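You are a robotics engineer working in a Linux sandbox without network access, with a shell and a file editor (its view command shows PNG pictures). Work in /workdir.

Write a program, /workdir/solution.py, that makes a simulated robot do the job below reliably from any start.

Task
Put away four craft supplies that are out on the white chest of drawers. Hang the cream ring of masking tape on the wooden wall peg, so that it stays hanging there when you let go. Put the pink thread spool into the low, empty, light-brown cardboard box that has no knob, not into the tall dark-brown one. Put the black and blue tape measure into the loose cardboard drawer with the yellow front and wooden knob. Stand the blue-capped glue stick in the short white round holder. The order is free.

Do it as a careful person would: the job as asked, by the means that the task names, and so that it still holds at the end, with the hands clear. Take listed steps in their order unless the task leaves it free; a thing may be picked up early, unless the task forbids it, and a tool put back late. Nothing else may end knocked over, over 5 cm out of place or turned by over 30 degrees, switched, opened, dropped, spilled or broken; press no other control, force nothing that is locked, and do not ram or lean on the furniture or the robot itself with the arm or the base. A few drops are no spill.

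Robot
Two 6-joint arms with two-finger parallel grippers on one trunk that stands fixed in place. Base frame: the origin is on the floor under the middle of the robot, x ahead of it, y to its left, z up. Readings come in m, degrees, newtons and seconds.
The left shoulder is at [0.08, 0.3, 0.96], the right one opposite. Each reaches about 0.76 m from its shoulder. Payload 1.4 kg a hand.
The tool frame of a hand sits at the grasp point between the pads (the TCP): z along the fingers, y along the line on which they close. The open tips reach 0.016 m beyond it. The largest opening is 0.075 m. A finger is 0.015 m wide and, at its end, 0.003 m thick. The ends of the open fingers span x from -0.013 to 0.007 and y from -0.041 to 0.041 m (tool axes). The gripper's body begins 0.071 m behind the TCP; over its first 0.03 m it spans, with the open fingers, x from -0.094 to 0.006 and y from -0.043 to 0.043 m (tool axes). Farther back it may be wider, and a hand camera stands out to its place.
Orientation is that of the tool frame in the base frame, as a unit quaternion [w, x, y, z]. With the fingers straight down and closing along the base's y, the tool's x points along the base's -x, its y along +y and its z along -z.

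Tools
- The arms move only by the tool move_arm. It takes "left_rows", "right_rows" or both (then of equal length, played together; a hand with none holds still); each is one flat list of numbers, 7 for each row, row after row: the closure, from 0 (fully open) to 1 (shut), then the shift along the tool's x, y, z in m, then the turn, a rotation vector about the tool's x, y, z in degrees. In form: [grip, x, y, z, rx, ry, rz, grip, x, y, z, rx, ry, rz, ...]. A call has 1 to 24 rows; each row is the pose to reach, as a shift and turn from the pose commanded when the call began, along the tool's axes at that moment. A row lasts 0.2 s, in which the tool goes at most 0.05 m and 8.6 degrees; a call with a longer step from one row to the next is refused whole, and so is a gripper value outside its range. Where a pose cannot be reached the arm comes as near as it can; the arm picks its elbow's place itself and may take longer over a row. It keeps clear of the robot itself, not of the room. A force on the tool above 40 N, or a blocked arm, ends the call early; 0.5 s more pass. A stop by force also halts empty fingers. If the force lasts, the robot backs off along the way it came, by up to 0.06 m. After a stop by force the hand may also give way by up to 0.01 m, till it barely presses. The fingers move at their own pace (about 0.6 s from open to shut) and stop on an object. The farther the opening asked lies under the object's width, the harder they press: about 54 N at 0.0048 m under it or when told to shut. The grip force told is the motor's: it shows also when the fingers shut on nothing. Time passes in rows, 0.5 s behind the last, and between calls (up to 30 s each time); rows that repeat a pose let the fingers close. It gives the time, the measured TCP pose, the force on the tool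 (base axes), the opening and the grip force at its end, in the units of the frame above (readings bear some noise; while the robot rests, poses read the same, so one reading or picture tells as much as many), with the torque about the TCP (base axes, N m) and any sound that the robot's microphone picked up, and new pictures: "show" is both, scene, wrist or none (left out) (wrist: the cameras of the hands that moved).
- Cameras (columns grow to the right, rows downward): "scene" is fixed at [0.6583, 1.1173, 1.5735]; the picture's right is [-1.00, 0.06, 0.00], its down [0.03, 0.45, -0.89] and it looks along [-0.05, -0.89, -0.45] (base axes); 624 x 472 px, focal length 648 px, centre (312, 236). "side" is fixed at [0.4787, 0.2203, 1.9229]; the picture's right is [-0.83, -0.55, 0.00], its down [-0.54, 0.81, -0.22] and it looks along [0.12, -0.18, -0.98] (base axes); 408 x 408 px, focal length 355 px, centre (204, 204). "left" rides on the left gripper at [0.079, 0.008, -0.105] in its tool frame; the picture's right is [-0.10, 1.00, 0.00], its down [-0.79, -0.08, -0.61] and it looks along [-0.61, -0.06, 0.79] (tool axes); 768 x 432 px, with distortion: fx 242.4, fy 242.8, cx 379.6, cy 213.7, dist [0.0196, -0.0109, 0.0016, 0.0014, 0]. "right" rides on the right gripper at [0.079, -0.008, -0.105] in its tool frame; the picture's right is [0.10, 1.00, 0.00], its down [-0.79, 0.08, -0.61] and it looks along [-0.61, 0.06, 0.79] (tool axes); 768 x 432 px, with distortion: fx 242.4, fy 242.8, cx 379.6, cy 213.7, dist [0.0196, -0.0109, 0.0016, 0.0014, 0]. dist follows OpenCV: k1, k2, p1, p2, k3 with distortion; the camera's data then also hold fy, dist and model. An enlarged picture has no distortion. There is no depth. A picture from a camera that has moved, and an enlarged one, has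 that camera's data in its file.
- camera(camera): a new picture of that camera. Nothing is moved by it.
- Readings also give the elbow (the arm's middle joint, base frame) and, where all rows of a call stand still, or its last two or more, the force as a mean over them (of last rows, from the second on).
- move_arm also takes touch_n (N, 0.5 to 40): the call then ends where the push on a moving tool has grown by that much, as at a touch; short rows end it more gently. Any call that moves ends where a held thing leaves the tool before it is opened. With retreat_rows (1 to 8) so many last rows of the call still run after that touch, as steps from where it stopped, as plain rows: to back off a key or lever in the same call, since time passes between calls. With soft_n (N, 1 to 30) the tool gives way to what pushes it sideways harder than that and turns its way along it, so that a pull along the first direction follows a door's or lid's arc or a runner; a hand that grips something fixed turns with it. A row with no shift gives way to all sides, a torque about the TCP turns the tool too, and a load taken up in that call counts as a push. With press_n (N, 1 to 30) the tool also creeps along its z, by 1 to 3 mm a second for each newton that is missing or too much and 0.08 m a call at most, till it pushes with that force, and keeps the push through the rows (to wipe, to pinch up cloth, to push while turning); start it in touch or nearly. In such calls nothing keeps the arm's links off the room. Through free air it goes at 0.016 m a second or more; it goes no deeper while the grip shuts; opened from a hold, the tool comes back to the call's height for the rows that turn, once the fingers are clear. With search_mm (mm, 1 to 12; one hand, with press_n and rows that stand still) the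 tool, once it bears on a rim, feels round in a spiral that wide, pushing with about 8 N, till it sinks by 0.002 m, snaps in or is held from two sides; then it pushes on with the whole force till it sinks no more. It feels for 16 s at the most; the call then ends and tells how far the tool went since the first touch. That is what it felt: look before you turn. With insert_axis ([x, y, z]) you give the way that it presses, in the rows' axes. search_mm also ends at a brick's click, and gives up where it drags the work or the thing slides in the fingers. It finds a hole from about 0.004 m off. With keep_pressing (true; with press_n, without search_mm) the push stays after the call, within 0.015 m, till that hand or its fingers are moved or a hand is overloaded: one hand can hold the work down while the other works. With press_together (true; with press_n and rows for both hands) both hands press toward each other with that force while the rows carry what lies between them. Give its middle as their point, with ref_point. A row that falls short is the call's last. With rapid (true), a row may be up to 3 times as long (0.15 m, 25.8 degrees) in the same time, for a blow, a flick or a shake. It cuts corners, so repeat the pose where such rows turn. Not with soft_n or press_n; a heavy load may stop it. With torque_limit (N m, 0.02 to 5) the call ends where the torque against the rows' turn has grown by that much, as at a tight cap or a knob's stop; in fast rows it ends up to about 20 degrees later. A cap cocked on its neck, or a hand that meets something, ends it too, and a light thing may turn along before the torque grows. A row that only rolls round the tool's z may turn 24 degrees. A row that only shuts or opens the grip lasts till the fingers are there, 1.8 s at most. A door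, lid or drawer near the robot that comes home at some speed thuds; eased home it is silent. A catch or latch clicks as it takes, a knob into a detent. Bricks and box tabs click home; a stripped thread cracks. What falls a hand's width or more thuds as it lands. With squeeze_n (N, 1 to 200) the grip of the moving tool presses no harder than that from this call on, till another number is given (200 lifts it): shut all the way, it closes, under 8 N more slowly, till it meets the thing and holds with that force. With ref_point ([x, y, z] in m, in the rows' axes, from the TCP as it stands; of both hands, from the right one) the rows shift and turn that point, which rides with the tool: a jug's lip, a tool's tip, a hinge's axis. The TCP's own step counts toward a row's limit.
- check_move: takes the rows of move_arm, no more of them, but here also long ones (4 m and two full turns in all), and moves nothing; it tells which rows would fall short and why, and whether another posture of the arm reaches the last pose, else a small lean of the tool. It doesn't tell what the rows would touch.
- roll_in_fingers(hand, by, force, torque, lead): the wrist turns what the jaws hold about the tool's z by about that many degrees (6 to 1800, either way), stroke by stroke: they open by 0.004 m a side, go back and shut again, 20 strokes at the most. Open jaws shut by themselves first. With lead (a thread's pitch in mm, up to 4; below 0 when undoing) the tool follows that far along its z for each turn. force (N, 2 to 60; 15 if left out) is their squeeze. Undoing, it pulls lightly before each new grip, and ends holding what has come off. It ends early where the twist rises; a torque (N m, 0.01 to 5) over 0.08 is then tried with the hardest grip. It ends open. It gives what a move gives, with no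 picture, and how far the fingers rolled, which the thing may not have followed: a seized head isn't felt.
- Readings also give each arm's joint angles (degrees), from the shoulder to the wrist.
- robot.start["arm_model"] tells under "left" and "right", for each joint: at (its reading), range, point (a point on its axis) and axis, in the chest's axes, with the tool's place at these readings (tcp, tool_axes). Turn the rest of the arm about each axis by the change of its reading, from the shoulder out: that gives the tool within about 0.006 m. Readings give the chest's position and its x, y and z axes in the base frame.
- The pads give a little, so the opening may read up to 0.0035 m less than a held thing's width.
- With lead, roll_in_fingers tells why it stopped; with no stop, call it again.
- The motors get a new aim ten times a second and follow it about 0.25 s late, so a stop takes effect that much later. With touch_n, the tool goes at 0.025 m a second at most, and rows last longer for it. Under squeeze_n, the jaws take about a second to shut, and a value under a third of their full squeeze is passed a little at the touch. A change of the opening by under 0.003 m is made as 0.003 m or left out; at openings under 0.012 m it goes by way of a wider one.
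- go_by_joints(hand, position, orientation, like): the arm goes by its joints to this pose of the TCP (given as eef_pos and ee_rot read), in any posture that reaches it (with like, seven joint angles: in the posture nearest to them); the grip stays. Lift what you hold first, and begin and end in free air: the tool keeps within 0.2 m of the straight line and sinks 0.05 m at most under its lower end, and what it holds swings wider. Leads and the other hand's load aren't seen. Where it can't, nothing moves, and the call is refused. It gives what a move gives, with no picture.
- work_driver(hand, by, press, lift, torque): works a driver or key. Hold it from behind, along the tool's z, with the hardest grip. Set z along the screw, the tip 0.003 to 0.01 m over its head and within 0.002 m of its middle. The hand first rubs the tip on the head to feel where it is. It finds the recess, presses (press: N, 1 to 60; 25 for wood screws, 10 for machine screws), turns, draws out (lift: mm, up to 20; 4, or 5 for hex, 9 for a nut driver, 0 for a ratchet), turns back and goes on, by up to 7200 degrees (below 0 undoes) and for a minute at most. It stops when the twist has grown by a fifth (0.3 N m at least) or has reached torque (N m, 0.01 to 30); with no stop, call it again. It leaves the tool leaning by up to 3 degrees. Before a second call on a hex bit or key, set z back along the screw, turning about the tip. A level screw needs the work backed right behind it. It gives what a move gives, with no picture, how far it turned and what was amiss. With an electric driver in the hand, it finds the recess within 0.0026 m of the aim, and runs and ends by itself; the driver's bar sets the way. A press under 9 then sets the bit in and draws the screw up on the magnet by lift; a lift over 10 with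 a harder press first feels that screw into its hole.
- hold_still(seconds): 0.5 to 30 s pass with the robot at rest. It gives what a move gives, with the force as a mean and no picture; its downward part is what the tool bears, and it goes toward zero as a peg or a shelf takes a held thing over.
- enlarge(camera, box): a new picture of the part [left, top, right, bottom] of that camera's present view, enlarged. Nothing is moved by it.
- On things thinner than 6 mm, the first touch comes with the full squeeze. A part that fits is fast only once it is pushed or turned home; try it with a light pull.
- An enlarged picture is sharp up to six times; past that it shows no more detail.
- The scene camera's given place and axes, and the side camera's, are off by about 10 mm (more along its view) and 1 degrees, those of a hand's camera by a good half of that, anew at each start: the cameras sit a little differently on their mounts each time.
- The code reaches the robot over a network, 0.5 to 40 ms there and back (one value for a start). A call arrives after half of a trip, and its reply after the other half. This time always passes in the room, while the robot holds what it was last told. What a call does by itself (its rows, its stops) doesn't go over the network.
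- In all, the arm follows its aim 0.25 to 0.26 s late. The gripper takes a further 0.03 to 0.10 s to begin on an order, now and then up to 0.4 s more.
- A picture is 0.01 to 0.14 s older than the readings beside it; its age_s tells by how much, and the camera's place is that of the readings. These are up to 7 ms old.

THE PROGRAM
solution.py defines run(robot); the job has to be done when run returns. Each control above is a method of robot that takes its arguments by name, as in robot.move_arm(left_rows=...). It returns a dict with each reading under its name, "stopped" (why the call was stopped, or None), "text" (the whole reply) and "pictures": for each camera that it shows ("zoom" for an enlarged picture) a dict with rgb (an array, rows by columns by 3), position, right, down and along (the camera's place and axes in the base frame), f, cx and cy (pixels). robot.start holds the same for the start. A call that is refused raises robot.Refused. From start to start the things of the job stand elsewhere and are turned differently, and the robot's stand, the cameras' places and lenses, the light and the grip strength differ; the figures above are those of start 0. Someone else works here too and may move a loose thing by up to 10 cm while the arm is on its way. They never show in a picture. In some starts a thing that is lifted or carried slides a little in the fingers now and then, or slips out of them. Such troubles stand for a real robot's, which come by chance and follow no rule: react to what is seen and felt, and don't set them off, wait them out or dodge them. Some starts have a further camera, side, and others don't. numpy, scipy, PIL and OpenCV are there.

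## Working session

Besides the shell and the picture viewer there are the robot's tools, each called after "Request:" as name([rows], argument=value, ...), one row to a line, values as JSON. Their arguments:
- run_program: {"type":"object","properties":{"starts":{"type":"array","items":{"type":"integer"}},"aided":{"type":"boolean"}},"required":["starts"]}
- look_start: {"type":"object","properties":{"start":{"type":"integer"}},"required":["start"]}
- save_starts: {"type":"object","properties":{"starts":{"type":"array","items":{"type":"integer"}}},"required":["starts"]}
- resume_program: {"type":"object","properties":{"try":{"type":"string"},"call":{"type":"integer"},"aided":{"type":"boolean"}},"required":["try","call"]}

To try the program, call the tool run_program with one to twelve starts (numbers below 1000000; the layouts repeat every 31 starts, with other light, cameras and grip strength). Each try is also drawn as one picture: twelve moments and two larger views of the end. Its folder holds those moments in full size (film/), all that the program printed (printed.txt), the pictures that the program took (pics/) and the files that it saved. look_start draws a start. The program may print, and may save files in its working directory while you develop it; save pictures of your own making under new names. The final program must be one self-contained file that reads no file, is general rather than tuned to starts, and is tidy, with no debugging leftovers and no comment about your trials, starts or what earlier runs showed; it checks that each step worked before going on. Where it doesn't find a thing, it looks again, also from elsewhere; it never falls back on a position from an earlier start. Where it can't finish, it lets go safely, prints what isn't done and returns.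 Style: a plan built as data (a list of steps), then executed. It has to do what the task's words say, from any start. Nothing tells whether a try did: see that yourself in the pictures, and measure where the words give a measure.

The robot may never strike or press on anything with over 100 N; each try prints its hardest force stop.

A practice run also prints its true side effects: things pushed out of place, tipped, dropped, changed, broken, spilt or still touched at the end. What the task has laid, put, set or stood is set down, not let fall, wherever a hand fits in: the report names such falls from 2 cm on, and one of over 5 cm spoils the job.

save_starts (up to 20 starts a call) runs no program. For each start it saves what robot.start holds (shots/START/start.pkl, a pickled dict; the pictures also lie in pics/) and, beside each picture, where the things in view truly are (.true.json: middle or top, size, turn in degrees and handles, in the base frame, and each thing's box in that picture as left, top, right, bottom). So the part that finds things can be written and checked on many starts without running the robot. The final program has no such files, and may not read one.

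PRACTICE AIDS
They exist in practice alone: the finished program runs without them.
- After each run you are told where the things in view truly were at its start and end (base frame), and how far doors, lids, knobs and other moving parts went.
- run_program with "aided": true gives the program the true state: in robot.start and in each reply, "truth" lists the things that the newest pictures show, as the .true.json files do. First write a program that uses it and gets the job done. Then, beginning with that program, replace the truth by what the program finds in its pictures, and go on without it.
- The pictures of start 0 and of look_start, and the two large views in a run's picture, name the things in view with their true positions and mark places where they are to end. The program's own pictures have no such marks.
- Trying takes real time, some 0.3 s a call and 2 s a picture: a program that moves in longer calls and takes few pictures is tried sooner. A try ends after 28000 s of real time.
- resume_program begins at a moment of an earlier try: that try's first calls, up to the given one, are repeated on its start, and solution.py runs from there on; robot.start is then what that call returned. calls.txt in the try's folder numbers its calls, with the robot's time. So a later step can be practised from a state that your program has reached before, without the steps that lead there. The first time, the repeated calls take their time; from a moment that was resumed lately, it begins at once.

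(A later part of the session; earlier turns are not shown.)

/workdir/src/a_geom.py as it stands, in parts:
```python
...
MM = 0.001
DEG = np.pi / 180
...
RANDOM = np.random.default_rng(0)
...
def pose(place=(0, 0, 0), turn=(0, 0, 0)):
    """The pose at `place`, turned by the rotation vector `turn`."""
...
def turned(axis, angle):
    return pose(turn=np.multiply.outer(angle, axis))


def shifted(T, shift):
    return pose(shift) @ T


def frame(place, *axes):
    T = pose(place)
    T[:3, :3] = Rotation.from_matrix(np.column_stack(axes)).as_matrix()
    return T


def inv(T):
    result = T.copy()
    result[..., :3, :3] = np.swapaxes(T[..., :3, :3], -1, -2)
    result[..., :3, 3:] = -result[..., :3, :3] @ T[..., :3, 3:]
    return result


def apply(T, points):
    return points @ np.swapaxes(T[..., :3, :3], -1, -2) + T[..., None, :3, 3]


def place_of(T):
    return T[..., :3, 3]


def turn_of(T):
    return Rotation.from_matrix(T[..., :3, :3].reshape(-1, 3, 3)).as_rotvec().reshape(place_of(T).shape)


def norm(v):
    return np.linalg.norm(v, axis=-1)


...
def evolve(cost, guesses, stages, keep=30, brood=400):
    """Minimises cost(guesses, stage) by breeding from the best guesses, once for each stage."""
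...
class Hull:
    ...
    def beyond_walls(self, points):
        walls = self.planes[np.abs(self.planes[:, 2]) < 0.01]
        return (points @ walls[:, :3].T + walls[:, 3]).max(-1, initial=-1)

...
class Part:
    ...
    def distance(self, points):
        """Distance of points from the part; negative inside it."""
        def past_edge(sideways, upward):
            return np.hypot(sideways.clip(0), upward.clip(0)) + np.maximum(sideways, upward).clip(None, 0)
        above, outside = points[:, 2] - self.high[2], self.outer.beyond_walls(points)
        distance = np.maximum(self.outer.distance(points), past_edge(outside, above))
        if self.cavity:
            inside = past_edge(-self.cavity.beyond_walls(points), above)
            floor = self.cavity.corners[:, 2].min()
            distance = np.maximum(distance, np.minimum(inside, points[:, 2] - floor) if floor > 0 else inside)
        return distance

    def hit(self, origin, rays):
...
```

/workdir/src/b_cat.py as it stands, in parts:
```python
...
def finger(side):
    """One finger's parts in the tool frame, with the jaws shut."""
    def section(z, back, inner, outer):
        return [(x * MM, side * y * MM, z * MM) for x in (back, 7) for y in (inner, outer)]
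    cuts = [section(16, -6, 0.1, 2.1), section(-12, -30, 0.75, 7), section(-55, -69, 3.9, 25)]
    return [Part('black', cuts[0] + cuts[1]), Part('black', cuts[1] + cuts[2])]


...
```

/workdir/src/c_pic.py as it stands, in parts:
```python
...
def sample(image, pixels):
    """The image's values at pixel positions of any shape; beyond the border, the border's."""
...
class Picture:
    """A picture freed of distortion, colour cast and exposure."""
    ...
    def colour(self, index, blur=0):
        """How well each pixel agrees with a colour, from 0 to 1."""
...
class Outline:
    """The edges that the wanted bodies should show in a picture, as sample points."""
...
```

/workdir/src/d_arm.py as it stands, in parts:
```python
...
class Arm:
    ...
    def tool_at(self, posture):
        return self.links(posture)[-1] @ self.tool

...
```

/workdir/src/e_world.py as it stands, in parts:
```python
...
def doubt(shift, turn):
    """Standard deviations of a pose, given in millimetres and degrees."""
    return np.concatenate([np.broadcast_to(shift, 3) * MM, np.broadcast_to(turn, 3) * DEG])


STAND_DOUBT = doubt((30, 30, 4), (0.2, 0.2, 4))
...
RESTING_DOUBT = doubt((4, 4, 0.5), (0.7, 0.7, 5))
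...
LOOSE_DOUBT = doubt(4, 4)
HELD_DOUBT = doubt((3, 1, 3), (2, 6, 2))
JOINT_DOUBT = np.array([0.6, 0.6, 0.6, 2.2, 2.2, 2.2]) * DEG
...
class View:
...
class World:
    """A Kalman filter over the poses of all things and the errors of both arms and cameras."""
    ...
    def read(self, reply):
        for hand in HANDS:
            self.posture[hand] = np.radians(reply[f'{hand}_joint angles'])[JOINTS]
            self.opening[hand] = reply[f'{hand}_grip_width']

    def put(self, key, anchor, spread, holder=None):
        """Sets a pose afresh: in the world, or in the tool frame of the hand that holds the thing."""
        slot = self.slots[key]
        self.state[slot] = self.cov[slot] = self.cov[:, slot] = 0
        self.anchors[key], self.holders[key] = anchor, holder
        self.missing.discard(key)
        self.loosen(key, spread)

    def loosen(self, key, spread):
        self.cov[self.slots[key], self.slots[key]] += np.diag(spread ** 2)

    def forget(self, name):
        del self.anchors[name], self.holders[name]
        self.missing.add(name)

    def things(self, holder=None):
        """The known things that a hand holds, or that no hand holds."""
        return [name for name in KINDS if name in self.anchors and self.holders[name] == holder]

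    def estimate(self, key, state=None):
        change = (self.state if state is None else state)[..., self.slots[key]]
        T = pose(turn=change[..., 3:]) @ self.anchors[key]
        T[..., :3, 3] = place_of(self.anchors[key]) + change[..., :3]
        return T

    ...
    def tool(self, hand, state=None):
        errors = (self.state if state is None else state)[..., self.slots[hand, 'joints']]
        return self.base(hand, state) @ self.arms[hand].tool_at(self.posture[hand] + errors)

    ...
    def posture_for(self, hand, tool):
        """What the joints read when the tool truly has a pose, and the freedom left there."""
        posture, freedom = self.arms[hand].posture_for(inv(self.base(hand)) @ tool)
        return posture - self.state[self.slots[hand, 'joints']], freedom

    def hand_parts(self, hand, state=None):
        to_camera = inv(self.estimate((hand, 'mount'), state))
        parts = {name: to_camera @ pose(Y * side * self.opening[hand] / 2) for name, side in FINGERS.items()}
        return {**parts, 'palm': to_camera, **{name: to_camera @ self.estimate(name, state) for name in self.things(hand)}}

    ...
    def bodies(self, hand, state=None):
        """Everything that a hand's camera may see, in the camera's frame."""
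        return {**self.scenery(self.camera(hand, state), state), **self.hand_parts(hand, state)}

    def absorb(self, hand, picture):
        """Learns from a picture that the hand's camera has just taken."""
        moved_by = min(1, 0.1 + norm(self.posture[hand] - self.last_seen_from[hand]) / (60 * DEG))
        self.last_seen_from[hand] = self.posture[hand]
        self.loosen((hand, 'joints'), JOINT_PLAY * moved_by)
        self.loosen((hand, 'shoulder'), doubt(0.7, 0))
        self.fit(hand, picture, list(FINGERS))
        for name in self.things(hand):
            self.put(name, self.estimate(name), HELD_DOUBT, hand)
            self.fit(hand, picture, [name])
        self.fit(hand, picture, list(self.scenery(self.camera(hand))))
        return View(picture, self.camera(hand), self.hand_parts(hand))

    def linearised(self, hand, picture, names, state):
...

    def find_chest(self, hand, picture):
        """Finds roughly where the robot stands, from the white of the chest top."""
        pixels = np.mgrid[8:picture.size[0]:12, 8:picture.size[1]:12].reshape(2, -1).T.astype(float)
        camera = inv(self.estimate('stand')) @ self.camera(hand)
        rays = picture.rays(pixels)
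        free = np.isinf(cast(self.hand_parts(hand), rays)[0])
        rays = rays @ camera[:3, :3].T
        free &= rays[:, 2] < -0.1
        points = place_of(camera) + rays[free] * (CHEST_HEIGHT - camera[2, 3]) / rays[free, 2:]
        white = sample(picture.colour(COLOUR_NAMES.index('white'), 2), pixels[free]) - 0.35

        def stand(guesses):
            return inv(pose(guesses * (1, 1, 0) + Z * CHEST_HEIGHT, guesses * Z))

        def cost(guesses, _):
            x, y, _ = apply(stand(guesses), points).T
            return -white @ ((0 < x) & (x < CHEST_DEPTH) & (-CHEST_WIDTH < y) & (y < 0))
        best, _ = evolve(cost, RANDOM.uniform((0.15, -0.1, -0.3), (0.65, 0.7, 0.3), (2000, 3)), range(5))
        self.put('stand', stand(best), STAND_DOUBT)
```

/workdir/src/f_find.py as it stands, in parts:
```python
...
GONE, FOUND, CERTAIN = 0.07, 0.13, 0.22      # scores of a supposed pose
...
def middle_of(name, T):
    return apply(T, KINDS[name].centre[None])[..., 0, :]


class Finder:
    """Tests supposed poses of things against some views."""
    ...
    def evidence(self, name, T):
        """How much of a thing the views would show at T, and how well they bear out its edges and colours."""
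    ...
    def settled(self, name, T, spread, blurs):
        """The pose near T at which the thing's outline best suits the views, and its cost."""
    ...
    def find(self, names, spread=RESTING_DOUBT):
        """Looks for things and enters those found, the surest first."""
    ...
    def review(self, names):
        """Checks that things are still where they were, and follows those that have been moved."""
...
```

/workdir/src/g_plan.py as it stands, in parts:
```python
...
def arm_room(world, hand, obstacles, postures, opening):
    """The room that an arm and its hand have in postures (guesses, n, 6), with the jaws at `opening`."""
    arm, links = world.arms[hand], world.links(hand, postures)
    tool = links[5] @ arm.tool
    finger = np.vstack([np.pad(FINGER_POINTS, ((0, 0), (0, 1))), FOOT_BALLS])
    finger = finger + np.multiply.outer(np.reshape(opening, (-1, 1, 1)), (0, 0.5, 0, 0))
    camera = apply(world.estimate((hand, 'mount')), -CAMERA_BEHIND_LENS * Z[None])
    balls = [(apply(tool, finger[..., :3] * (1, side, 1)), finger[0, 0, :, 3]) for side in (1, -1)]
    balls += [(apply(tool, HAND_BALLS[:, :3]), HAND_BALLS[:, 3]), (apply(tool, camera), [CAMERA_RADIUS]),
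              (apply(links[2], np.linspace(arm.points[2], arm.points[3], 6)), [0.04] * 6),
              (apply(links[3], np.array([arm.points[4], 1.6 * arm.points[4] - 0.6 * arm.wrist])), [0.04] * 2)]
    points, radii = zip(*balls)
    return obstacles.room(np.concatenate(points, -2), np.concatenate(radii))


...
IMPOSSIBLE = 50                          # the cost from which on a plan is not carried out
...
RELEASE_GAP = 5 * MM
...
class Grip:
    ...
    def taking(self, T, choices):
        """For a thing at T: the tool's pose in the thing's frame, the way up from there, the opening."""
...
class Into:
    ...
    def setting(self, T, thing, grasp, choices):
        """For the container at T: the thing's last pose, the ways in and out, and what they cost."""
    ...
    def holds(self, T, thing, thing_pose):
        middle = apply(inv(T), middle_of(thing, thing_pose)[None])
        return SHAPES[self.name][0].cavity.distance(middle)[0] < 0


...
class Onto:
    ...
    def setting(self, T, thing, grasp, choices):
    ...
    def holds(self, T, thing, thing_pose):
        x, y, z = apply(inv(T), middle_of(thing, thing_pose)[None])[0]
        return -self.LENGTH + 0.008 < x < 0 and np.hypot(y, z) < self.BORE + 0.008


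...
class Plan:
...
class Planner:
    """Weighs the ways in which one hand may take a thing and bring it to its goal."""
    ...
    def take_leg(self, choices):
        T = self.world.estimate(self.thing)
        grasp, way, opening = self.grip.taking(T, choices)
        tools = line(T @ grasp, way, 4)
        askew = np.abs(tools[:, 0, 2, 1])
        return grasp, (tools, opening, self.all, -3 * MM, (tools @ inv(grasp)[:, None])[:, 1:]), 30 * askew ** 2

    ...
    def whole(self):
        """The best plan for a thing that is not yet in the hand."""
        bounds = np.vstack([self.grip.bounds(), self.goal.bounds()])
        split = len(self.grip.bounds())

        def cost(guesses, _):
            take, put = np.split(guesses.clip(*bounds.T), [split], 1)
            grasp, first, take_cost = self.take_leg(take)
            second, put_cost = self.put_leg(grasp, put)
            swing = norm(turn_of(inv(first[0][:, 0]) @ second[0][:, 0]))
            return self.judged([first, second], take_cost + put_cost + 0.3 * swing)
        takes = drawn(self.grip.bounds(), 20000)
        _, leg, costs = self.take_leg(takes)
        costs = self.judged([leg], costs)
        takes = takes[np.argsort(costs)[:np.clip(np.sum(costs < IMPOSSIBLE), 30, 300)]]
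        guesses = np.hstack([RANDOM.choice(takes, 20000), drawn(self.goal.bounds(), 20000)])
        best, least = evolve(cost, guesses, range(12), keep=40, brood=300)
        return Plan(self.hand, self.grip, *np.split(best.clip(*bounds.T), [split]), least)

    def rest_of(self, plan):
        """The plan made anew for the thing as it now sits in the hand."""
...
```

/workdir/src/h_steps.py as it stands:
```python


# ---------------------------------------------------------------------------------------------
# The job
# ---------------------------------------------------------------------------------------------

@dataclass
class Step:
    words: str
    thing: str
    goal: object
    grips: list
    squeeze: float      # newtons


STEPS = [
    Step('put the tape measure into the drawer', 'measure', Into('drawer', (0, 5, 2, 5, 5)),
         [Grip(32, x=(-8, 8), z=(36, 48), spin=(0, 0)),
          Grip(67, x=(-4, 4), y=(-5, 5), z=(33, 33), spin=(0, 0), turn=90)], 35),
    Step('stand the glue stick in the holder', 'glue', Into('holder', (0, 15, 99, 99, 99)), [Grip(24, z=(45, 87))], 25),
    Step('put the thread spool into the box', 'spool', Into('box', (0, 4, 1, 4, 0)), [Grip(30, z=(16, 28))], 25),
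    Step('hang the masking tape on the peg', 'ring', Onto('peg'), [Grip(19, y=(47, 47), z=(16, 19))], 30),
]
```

```bash
cd /workdir; export OMP_NUM_THREADS=1 OPENBLAS_NUM_THREADS=1
python - <<'E'
s=open('src/a_geom.py').read()
s=s.replace('''        if self.cavity:
            inside = past_edge(-self.cavity.beyond_walls(points), above)
            floor = self.cavity.corners[:, 2].min()
            distance = np.maximum(distance, np.minimum(inside, points[:, 2] - floor) if floor > 0 else inside)
        return distance
''','''        return np.maximum(distance, past_edge(-self.cavity.beyond_walls(points), above)) if self.cavity else distance
''').replace('"""Distance of points from the part; negative inside it."""','"""Distance of points from the part, negative inside it; a cavity\'s floor is left out."""')
open('src/a_geom.py','w').write(s)

s=open('src/g_plan.py').read()
s=s.replace('''    balls = [(apply(tool, finger[..., :3] * (1, side, 1)), finger[0, 0, :, 3]) for side in (1, -1)]
''','''    balls = [(apply(tool, finger[..., :3] * (1, side, 1)), finger[0, 0, :, 3]) for side in (1, -1)]
    for points, _ in balls:      # over the chest top the fingers make do with a third of the room
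        points[..., 2] = np.minimum(3 * (points[..., 2] - 2 * MM), np.maximum(points[..., 2], 0.018))
''')
s=s.replace('''        takes = takes[np.argsort(costs)[:np.clip(np.sum(costs < IMPOSSIBLE), 30, 300)]]
''','''        if costs.min() > 1.5 * IMPOSSIBLE:
            return Plan(self.hand, self.grip, None, None, costs.min())
        takes = takes[np.argsort(costs)[:np.clip(np.sum(costs < IMPOSSIBLE), 30, 300)]]
''')
s=s.replace("30 * askew ** 2","30 * askew ** 2 + 2 * IMPOSSIBLE * (askew > 0.5)")
open('src/g_plan.py','w').write(s)

s=open('src/h_steps.py').read()
s=s.replace("z=(16, 19)","z=(18, 24)")
open('src/h_steps.py','w').write(s)

s=open('src/e_world.py').read()
s=s.replace('''            self.put(name, self.estimate(name), HELD_DOUBT, hand)
''','''            self.loosen(name, HELD_DOUBT / 3)
''')
s=s.replace("HELD_DOUBT = doubt((3, 1, 3), (2, 6, 2))","HELD_DOUBT = doubt((2, 0.7, 2), (2, 4, 2))")
a=s.index('    def find_chest')
s=s[:a]+'''    def find_chest(self, views):
        """Finds roughly where the robot stands, from the white of the chest top."""
        points, white = [], []
        for view in views:
            camera = inv(self.estimate('stand')) @ view.camera
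            pixels = np.mgrid[8:view.picture.size[0]:16, 8:view.picture.size[1]:16].reshape(2, -1).T
            rays = view.picture.rays(pixels) @ camera[:3, :3].T
            useful = (sample(view.clear, pixels / 4) > 0.9) & (rays[:, 2] < -0.2)
            points.append(place_of(camera) + rays[useful] * (CHEST_HEIGHT - camera[2, 3]) / rays[useful, 2:])
            white.append(sample(view.picture.colour(COLOUR_NAMES.index('white'), 2), pixels[useful]) - 0.35)

        def stand(guesses):
            return inv(pose(guesses * (1, 1, 0) + Z * CHEST_HEIGHT, guesses * Z))

        def cost(guesses, _):
            x, y, _ = apply(stand(guesses), np.vstack(points)).T
            return -np.concatenate(white) @ ((0 < x) & (x < CHEST_DEPTH) & (-CHEST_WIDTH < y) & (y < 0))
        best, _ = evolve(cost, RANDOM.uniform((0.15, -0.1, -0.3), (0.65, 0.7, 0.3), (1500, 3)), range(6))
        self.put('stand', stand(best), STAND_DOUBT)
'''
s=s.replace('''        return View(picture, self.camera(hand), self.hand_parts(hand))
''','''        return self.view(hand, picture)

    def view(self, hand, picture):
        return View(picture, self.camera(hand), self.hand_parts(hand))
''')
s=s.replace('''    def estimate(self''','''    def pose_of(self, name):
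        holder = self.holders[name]
        return self.tool(holder) @ self.estimate(name) if holder else self.estimate(name)

    def estimate(self''')
open('src/e_world.py','w').write(s)

s=open('src/f_find.py').read()
s+='''
    def follow(self, name, spread):
        """Follows a thing that may have slid or tipped a little, and gives the score of its pose."""
        before = self.world.pose_of(name)
        score = self.evidence(name, before)[1]
        for _ in range(3):
            T, _ = self.settled(name, before, spread, (6, 4, 4, 2))
            T, _ = self.settled(name, T, spread / 4, (2, 2, 1, 1, 0))
            new = self.evidence(name, T)[1]
            if new > max(1.3 * score, FOUND):
                hand, score = self.world.holders[name], new
                self.world.put(name, inv(self.world.tool(hand)) @ T if hand else T, HELD_DOUBT, hand)
        return score
'''
open('src/f_find.py','w').write(s)
E
cat > src/i_work.py <<'E'

ATTEMPTS = 7
PARKED = np.radians([0, -25, 105, 70, 90, 0])
# Postures high over the chest from which a hand's camera looks at it, from the front and from above.
LOOKOUTS = [(hand, np.radians(posture)) for postures in (
    ([25, -15, 91, 74, 95, 8], [62, -8, 68, 76, 122, -105]),
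    ([38, -3, 54, 80, 106, -105], [45, -15, 70, 70, 110, -60], [10, -20, 80, 75, 80, 0]))
    for hand in HANDS for posture in postures]
BRISK, STEADY, GENTLE = 0.04, 0.02, 0.008      # metres a row


class Setback(Exception):
    """Something has not gone as planned, so the step has to be thought over."""


class Hands:
    """Moves the arms and keeps the world up to date with what they read and see."""

    def __init__(self, robot, world):
        self.robot, self.world = robot, world
        self.closure = dict.fromkeys(HANDS, 0)
        self.held_at = {}      # the opening with which each full hand took its load

    def send(self, hand, poses, **options):
        """Plays poses given in the tool's present frame."""
        rows = np.column_stack([np.full(len(poses), self.closure[hand]), place_of(poses), turn_of(poses) / DEG])
        try:
            reply = self.robot.move_arm(**{f'{hand}_rows': rows.ravel().tolist()}, **options)
        except self.robot.Refused as refusal:
            raise Setback(f'a move was refused: {refusal}')
        self.world.read(reply)
        for name in self.world.things(hand):
            if self.world.opening[hand] < self.held_at[hand] - 8 * MM:
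                self.world.forget(name)
                raise Setback(f'the {name} has left the fingers')
        if reply['stopped']:
            raise Setback(f'the arm was stopped: {reply["stopped"]}')

    def follow(self, hand, postures, pace):
        """Goes through closely spaced postures, easing in and out."""
        arm, path = self.world.arms[hand], np.vstack([self.world.posture[hand], postures])
        tools = arm.tool_at(path)
        steps = inv(tools[:-1]) @ tools[1:]
        effort = np.maximum(norm(place_of(steps)) / pace, norm(turn_of(steps)) / (7 * DEG))
        progress = np.concatenate([[0], np.cumsum(effort)])
        count = int(np.ceil(progress[-1] * 1.1)) + 2
        speeds = np.minimum(np.minimum(np.arange(1, count + 1), np.arange(count, 0, -1)), 2)
        marks = np.concatenate([[0], np.cumsum(speeds) / speeds.sum(), [1]]) * progress[-1]
        tools = arm.tool_at(np.column_stack([np.interp(marks, progress, joint) for joint in path.T]))
        for first in range(0, len(tools) - 1, 24):
            self.send(hand, inv(tools[first]) @ tools[first + 1:first + 25])

    def swing(self, hand, posture):
        self.follow(hand, np.linspace(self.world.posture[hand], posture, 30), BRISK)

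    def travel(self, hand, posture):
        """Goes to a posture round whatever is in the way."""
        if norm(posture - self.world.posture[hand]) > 5 * DEG:
            path, room = route(self.world, hand, posture)
            if room < 0:
                raise Setback('there is no free way')
            self.follow(hand, path, BRISK * (0.75 if self.world.things(hand) else 1))

    def reach(self, hand, target, pace=STEADY, tolerance=2 * MM):
        """Goes straight to a true pose of the tool, and makes up for the joints' give."""
        for _ in range(3):
            start = self.world.tool(hand)
            step = inv(start) @ target
            if norm(place_of(step)) < tolerance and norm(turn_of(step)) < tolerance / 0.08:
                break
            shares = np.linspace(0.1, 1, 10)[:, None]
            postures, _ = self.world.posture_for(hand, start @ pose(shares * place_of(step), shares * turn_of(step)))
            self.follow(hand, postures, pace)

    def set_jaws(self, hand, opening, **options):
        self.closure[hand] = float(np.clip(1 - opening / JAW_SPAN, 0, 1))
        self.send(hand, pose(np.zeros((6 if options else 3, 3))), **options)

    def picture(self, hand):
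        return Picture(self.robot.camera(camera=hand)['pictures'][hand])

    def look(self, hand):
        """Takes a picture, learns from it and checks the things in it."""
        view = self.world.absorb(hand, self.picture(hand))
        finder = Finder(self.world, [view])
        for name in self.world.things(hand):
            finder.follow(name, doubt(4, 7))
        finder.review([name for name in self.world.things() if name not in self.world.stowed])
        return view


class Worker:
    """Carries out steps, checking each move and starting over after a setback."""

    def __init__(self, robot):
        self.world = World(robot.start)
        self.hands = Hands(robot, self.world)
        self.way_back = None      # while a hand is down among things: the hand and a free pose

    def get_bearings(self):
        """Raises the hands and finds the chest and everything on it."""
        world, hands = self.world, self.hands
        for hand in HANDS:
            hands.reach(hand, shifted(world.tool(hand), (-0.03, 0, 0.13)), BRISK, tolerance=0.03)
            hands.swing(hand, PARKED)
        shots = []
        for hand in HANDS:
            for posture in [posture for side, posture in LOOKOUTS[:4] if side == hand]:
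                hands.swing(hand, posture)
                shots.append((hand, world.posture[hand], hands.picture(hand)))
            hands.swing(hand, PARKED)

        def studied(study):
            present, views = dict(world.posture), []
            for hand, world.posture[hand], picture in shots:
                views.append(study(hand, picture))
            world.posture = present
            return views
        world.find_chest(studied(world.view))
        studied(world.absorb)
        for names in (['glue', 'measure', 'ring', 'tumbler', 'peg'], list(KINDS)):
            finder = Finder(world, studied(world.absorb))
            finder.find([name for name in names if name in world.missing], 2 * RESTING_DOUBT)
        studied(world.absorb)

    def bring_up(self, hand, posture):
        """Moves a hand to a posture, with the other out of its way."""
        self.hands.travel(HANDS[hand == 'left'], PARKED)
        self.hands.travel(hand, posture)

    def search(self, names):
        """Looks for missing things from one place after another."""
        views = []
        for hand, posture in LOOKOUTS:
            if not self.world.missing & set(names):
                return
            self.bring_up(hand, posture)
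            views = [*views[-2:], self.hands.look(hand)]
            Finder(self.world, views).find(self.world.missing & set(names))
        if self.world.missing & set(names):
            raise Setback(f'cannot find the {" or the ".join(self.world.missing & set(names))}')

    def watch(self, hand, names, planned):
        """Looks, and gives up the plan if what it was made for has changed."""
        self.hands.look(hand)
        for name, before in planned.items():
            change = inv(before) @ self.world.estimate(name)
            strayed = norm(middle_of(name, change) - KINDS[name].centre) > 0.01
            swung = name in names and norm(turn_of(change)) > 12 * DEG
            if strayed or swung or name in self.world.missing & set(names):
                raise Setback(f'the {name} is not where it was')

    def snapshot(self):
        return {name: self.world.estimate(name) for name in KINDS if name in self.world.anchors}

    def take(self, step):
        world, hands = self.world, self.hands
        plans = [Planner(world, hand, step.thing, step.goal, grip).whole() for hand in HANDS for grip in step.grips]
        plan = min(plans, key=lambda plan: plan.cost)
        if plan.cost >= IMPOSSIBLE:
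            raise Setback(f'there is no way to take the {step.thing} to the {step.goal.name}')
        hand, planned = plan.hand, self.snapshot()

        def aim(share):
            grasp, way, _ = plan.grip.taking(world.estimate(step.thing), plan.take[None])
            return shifted(world.estimate(step.thing) @ grasp, share * way)[0]
        self.bring_up(hand, world.posture_for(hand, aim(1))[0])
        self.watch(hand, [step.thing], planned)
        self.way_back = hand, aim(1)
        hands.set_jaws(hand, plan.grip.taking(pose(), plan.take[None])[2][0])
        hands.reach(hand, aim(1), tolerance=5 * MM)
        for share in (0.5, 0):
            hands.reach(hand, aim(share), STEADY if share else GENTLE)
            self.watch(hand, [step.thing], planned)
        hands.reach(hand, aim(0), GENTLE)
        self.grasp(step, plan)
        self.back_off()
        return plan

    def grasp(self, step, plan):
        world, hand = self.world, plan.hand
        opening, before = world.opening[hand], world.tool(hand)
        self.hands.set_jaws(hand, 0, squeeze_n=step.squeeze)
        if abs(world.opening[hand] - plan.grip.width * MM) > 6 * MM:
            self.hands.set_jaws(hand, opening)
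            raise Setback(f'the jaws did not shut on the {step.thing}')
        held = inv(before) @ world.estimate(step.thing)
        pinched = apply(held @ turned(Z, plan.take[3]), plan.take[None, :3])[0]
        world.put(step.thing, shifted(held, -Y * pinched[1]), HELD_DOUBT / 2, hand)
        self.hands.held_at[hand] = world.opening[hand]

    def deliver(self, step, plan):
        world, hands, hand = self.world, self.hands, plan.hand
        hands.look(hand)
        plan = Planner(world, hand, step.thing, step.goal, plan.grip).rest_of(plan)
        if plan.cost >= IMPOSSIBLE:
            raise Setback(f'the {step.thing} cannot be brought to the {step.goal.name} in this grip')
        names, planned = [step.thing, step.goal.name], self.snapshot()

        def aim(hover, way_in=0, way_out=0):
            grasp = inv(world.estimate(step.thing))
            rest, inward, outward, _ = step.goal.setting(world.estimate(step.goal.name), step.thing, grasp, plan.put[None])
            return shifted(rest @ grasp, hover * step.goal.hover * Z + way_in * inward + way_out * outward)[0]
        self.bring_up(hand, world.posture_for(hand, aim(1, 1))[0])
        self.watch(hand, names, planned)
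        self.way_back = hand, aim(1, 1)
        for share in (0.85, 0.4, 0):
            hands.reach(hand, aim(1, share))
            self.watch(hand, names, planned)
        hands.reach(hand, aim(0), GENTLE)
        self.way_back = hand, aim(0, way_out=1)
        self.release(hand)
        self.back_off()
        self.confirm(step, [hands.look(hand)])

    def release(self, hand):
        for name in self.world.things(hand):
            self.world.put(name, self.world.pose_of(name), LOOSE_DOUBT)
            self.world.stowed.add(name)
        self.hands.set_jaws(hand, self.world.opening[hand] + 2 * RELEASE_GAP + 2 * MM)

    def back_off(self):
        if self.way_back:
            (hand, target), self.way_back = self.way_back, None
            self.hands.reach(hand, target, tolerance=0.01)

    def confirm(self, step, views):
        """Checks that a thing which was let go shows at its goal."""
        world = self.world
        score = Finder(world, views).follow(step.thing, doubt(8, 12))
        if score < GONE or not self.is_done(step):
            world.stowed.discard(step.thing)
            world.forget(step.thing)
            raise Setback(f'the {step.thing} does not show at the {step.goal.name}')

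    def is_done(self, step):
        world = self.world
        return (not world.missing & {step.thing, step.goal.name} and not world.holders[step.thing]
                and step.goal.holds(world.estimate(step.goal.name), step.thing, world.estimate(step.thing)))

    def carry_out(self, step):
        world, plan = self.world, None
        for _ in range(ATTEMPTS):
            try:
                self.back_off()
                for hand in HANDS:
                    if not world.things(hand) and self.hands.closure[hand] == 1:
                        self.hands.set_jaws(hand, JAW_SPAN)
                        Finder(world, [self.hands.look(hand)]).find(world.missing & {step.thing})
                self.search([step.thing, step.goal.name])
                if self.is_done(step):
                    world.stowed.add(step.thing)
                    return
                if not world.holders[step.thing]:
                    plan = self.take(step)
                self.deliver(step, plan)
                return
            except Setback as setback:
                print(f'Setback: {setback}.')

    def finish(self):
        self.back_off()
        for hand in HANDS:
            self.hands.travel(hand, PARKED)


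def run(robot):
    worker = Worker(robot)
    worker.get_bearings()
    for step in STEPS:
        worker.carry_out(step)
    worker.finish()
    for step in STEPS:
        print(f'{"Done" if worker.is_done(step) else "Not done"}: {step.words}.')
E
sed -i 's/^        self.missing = set(KINDS) .*/&\n        self.stowed = set()            # put away, and so partly hidden/' src/e_world.py
cat > dev/hooks.py <<'E'


# ===== development hooks (not part of the final program) =====
import pickle, time, traceback
np.set_printoptions(precision=1,suppress=True,linewidth=200)
_LOG=open('dev.txt','w'); _REC=[]; _T0=time.process_time()
def dlog(*a): print('[%3.0f]'%(time.process_time()-_T0),*a,file=_LOG,flush=True)
_NAMES={'masking tape':'ring','thread spool':'spool','brown cardboard box':'box','tape measure':'measure','unfitted cardboard drawer':'drawer','glue stick':'glue','short cardboard holder':'holder'}
class _Spy:
    def __init__(s,r): s.r=r; s.start=r.start; s.Refused=r.Refused; s.truth={}; s.n=0; s.peg=None; s.note(r.start); _REC.append(('start',{},r.start)); s.last=r.start
    def note(s,o):
        s.fresh=[]
        for t in o.get('truth') or []:
            if t['name']=='wall peg': s.peg=np.array(t['top'])
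            if t['name'] in _NAMES and 'centre' in t: s.truth[_NAMES[t['name']]]=t; s.fresh.append(_NAMES[t['name']])
    def __getattr__(s,name):
        def call(**kw):
            s.n+=1; o=getattr(s.r,name)(**kw); s.note(o); _REC.append((name,kw,o))
            if name=='move_arm':
                s.last=o; h='left' if 'left_rows' in kw else 'right'; R=np.reshape(kw[h+'_rows'],(-1,7))
                dlog('  #%d'%s.n,h[0],'t%.1f'%o['t'],len(R),'rows to',R[-1,1:4]/MM,R[-1,4:],'F',np.array(o[h+'_wrist_force']),'w%.1f g%.0f'%(o[h+'_grip_width']/MM,o[h+'_grasp_force']),o['stopped'] or '', *[l for l in o['text'].split('\n') if 'short' in l or 'sound' in l or 'heard' in l])
            return o
        return call
def _wrap(cls,name,after):
    f=getattr(cls,name)
    def g(s,*a,**k):
        r=f(s,*a,**k); after(s,r,*a,**k); return r
    setattr(cls,name,g)
def _after_look(s,view,hand):
    w=s.world; F=Finder(w,[view]); p=view.picture; B=w.bodies(hand); spy=s.robot
    im=np.ascontiguousarray(p.rgb[:,:,::-1].astype(np.uint8)); o=Outline(p,B,[n for n in B if n!='palm'])
    for q in o.pixel.round().astype(int): im[q[1],q[0]]=(0,255,0)
    cv2.putText(im,'#%d %s'%(spy.n,hand),(5,425),0,0.6,(0,255,255),1); cv2.imwrite('look_%03d.png'%spy.n,im); out=[]
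    for n in KINDS:
        if n not in w.anchors: continue
        sh,sc=F.evidence(n,w.pose_of(n))
        if sh>0.3 or n in w.missing or w.holders[n]:
            e=''
            if n in spy.fresh and spy.peg is not None:
                c=np.array(spy.truth[n]['centre'])-(spy.peg-[0.792,0.255,1.121]+[0.368,0.1785,0.84]); d=(middle_of(n,w.pose_of(n))-c)/MM
                if w.holders[n] or norm(d)>3.5: e='(%.0f %.0f %.0f|%.0f/%s)'%(*d,np.degrees(np.arccos(w.pose_of(n)[2,2].clip(-1,1))),spy.truth[n]['tilt'])
            out.append('%s%s %.1f/%.2f%s'%('!'*(n in w.missing)+'*'*bool(w.holders[n]),n[:3],sh,sc,e))
    dlog('LOOK #%d'%spy.n,*out)
_wrap(Hands,'look',_after_look)
_wrap(Hands,'reach',lambda s,r,hand,target,*a,**k:dlog('   off',(place_of(s.world.tool(hand))-place_of(target))/MM,turn_of(s.world.tool(hand)@inv(target))/DEG))
_wrap(Planner,'whole',lambda s,p:dlog('PLAN',s.thing,s.hand,'%.1f'%p.cost,*([p.take[:3]/MM,'pitch %.0f gap %.0f lean %.0f'%(p.take[5]/DEG,p.take[7]/MM,p.put[2]/DEG),p.put[3:]/MM] if p.cost<IMPOSSIBLE else [])))
_wrap(Planner,'rest_of',lambda s,p,old:dlog('REPLAN',s.thing,'%.1f lean %.0f'%(p.cost,p.put[2]/DEG),p.put[3:]/MM))
_wrap(Worker,'get_bearings',lambda s,r:dlog('BEARINGS missing',s.world.missing,*['%s%s'%(n,place_of(s.world.estimate(n))/MM) for n in s.world.things()]))
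_put=World.put
def _put2(s,key,T,*a,**k):
    if key in KINDS: dlog('   put',key,middle_of(key,T)/MM,'tilt %.0f'%np.degrees(np.arccos(T[2,2].clip(-1,1))),a[1:] )
    _put(s,key,T,*a,**k)
World.put=_put2
_route=route
def route(w,h,e):
    r=_route(w,h,e); dlog('ROUTE',h,'room %.0f'%(r[1]/MM)); return r
_si=Setback.__init__
Setback.__init__=lambda s,m:(dlog('SETBACK',m),_si(s,m))[1]
_run=run
def run(robot):
    try: _run(_Spy(robot))
    except Exception: dlog(traceback.format_exc()); print(traceback.format_exc()[-600:])
    finally:
        for _,_,o in _REC[:1]: o['pictures']={k:v for k,v in o['pictures'].items() if k in HANDS}
        pickle.dump(_REC,open('log.pkl','wb')); dlog('END')
E
cat > build.sh <<'E'
#!/bin/sh
cd /workdir; cat src/[a-z]_*.py > solution.py
[ "$1" = dev ] && cat dev/hooks.py >> solution.py
python -c "compile(open('solution.py').read(),'s','exec')"; wc -l solution.py
E
chmod +x build.sh; ./build.sh dev; df -h /workdir | tail -1; du -sh runs
```

```text
1531 solution.py
/dev/vda        252G  2.1G   80G   3% /
324M	runs
```

Request:
run_program(starts=[9], aided=true)

```text
start 9: the program ran to its end; ended at 339 s after 171 calls; force stops 0; side effects: none; picture: runs/007_start9/film.png
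truly, at the start (base frame, m): masking tape middle [0.58, 0.11, 0.852], turned -90.0 degrees; wall peg top [0.792, 0.255, 1.121], turned -90.0 degrees; thread spool middle [0.52, -0.07, 0.86], turned -90.0 degrees; brown cardboard box middle [0.62, -0.17, 0.865], turned -90.0 degrees; tape measure middle [0.44, 0.129, 0.873], turned 0.0 degrees; unfitted cardboard drawer middle [0.442, 0.02, 0.867], turned -90.0 degrees; glue stick middle [0.42, -0.12, 0.888], turned -90.0 degrees; short cardboard holder top [0.48, -0.21, 0.843], turned -90.0 degrees; index card middle [0.45, -0.33, 0.84], turned -88.0 degrees; short cardboard holder middle [0.48, -0.21, 0.887], turned -90.0 degrees; press platen middle [0.51, 0.46, 0.848], slid to 0.0 (shut 0.0, open 0.056); press screw handle middle [0.51, 0.439, 0.998], turned to 0.0 degrees (shut 0.0, open 2520.0); sticky label middle [0.45, -0.46, 0.841], turned -90.0 degrees; label backing card middle [0.45, -0.46, 0.84], turned -90.0 degrees; pencil middle [0.22, 0.368, 0.764], turned -4.0 degrees; pencilled card middle [0.25, 0.455, 0.761], turned -4.0 degrees
truly, at the end (base frame, m): masking tape middle [0.798, 0.255, 1.081], turned -86.0 degrees; wall peg top [0.792, 0.255, 1.121], turned -90.0 degrees; thread spool middle [0.615, -0.074, 0.86], turned -89.0 degrees; brown cardboard box middle [0.62, -0.17, 0.865], turned -90.0 degrees; tape measure middle [0.453, 0.018, 0.877], turned -2.0 degrees; unfitted cardboard drawer middle [0.442, 0.02, 0.867], turned -90.0 degrees; glue stick middle [0.477, -0.211, 0.892], turned -83.0 degrees; short cardboard holder top [0.48, -0.21, 0.843], turned -90.0 degrees; press screw handle middle [0.51, 0.439, 0.998], turned to 0.0 degrees (shut 0.0, open 2520.0); index card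 middle [0.45, -0.33, 0.84], turned -88.0 degrees; short cardboard holder middle [0.48, -0.21, 0.887], turned -90.0 degrees; pencil middle [0.22, 0.368, 0.764], turned -4.0 degrees; sticky label middle [0.45, -0.46, 0.841], turned -90.0 degrees; label backing card middle [0.45, -0.46, 0.84], turned -90.0 degrees; pencilled card middle [0.25, 0.455, 0.761], turned -4.0 degrees; press platen middle [0.51, 0.46, 0.848], slid to 0.0 (shut 0.0, open 0.056)
truly, parts that move: press platen slides from 0 (shut) to 56 (open) mm: 0 at the start, 0 to 0 on the way, 0 at the end; press screw handle turns from 0 (shut) to 2520 (open) degrees: 0 at the start, 0 to 0 on the way, 0 at the end; red cardboard drawer slides from 0 (shut) to 82 (open) mm: 0 at the start, 0 to 0 on the way, 0 at the end; brown cardboard drawer slides from 0 (shut) to 82 (open) mm: 0 at the start, 0 to 0 on the way, 0 at the end; top left craft chest drawer slides from 0 (shut) to 373 (open) mm: 0 at the start, 0 to 0 on the way, 0 at the end
Setback: the glue is not where it was.
Setback: the holder is not where it was.
Setback: the glue is not where it was.
Setback: the glue does not show at the holder.
Setback: there is no way to take the glue to the holder.
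Setback: there is no way to take the glue to the holder.
Setback: there is no way to take the glue to the holder.
Setback: the spool is not where it was.
Setback: there is no way to take the spool to the box.
Setback: there is no way to take the spool to the box.
Setback: there is no way to take the spool to the box.
Setback: there is no way to take the spool to the box.
Setback: there is no way to take the spool to the box.
Setback: there is no way to take the spool to the box.
Setback: the spool is not where it was.
Done: put the tape measure into the drawer.
Not done: stand the glue stick in the holder.
Not done: put the thread spool into the box.
Done: hang the masking tape on the peg.
```

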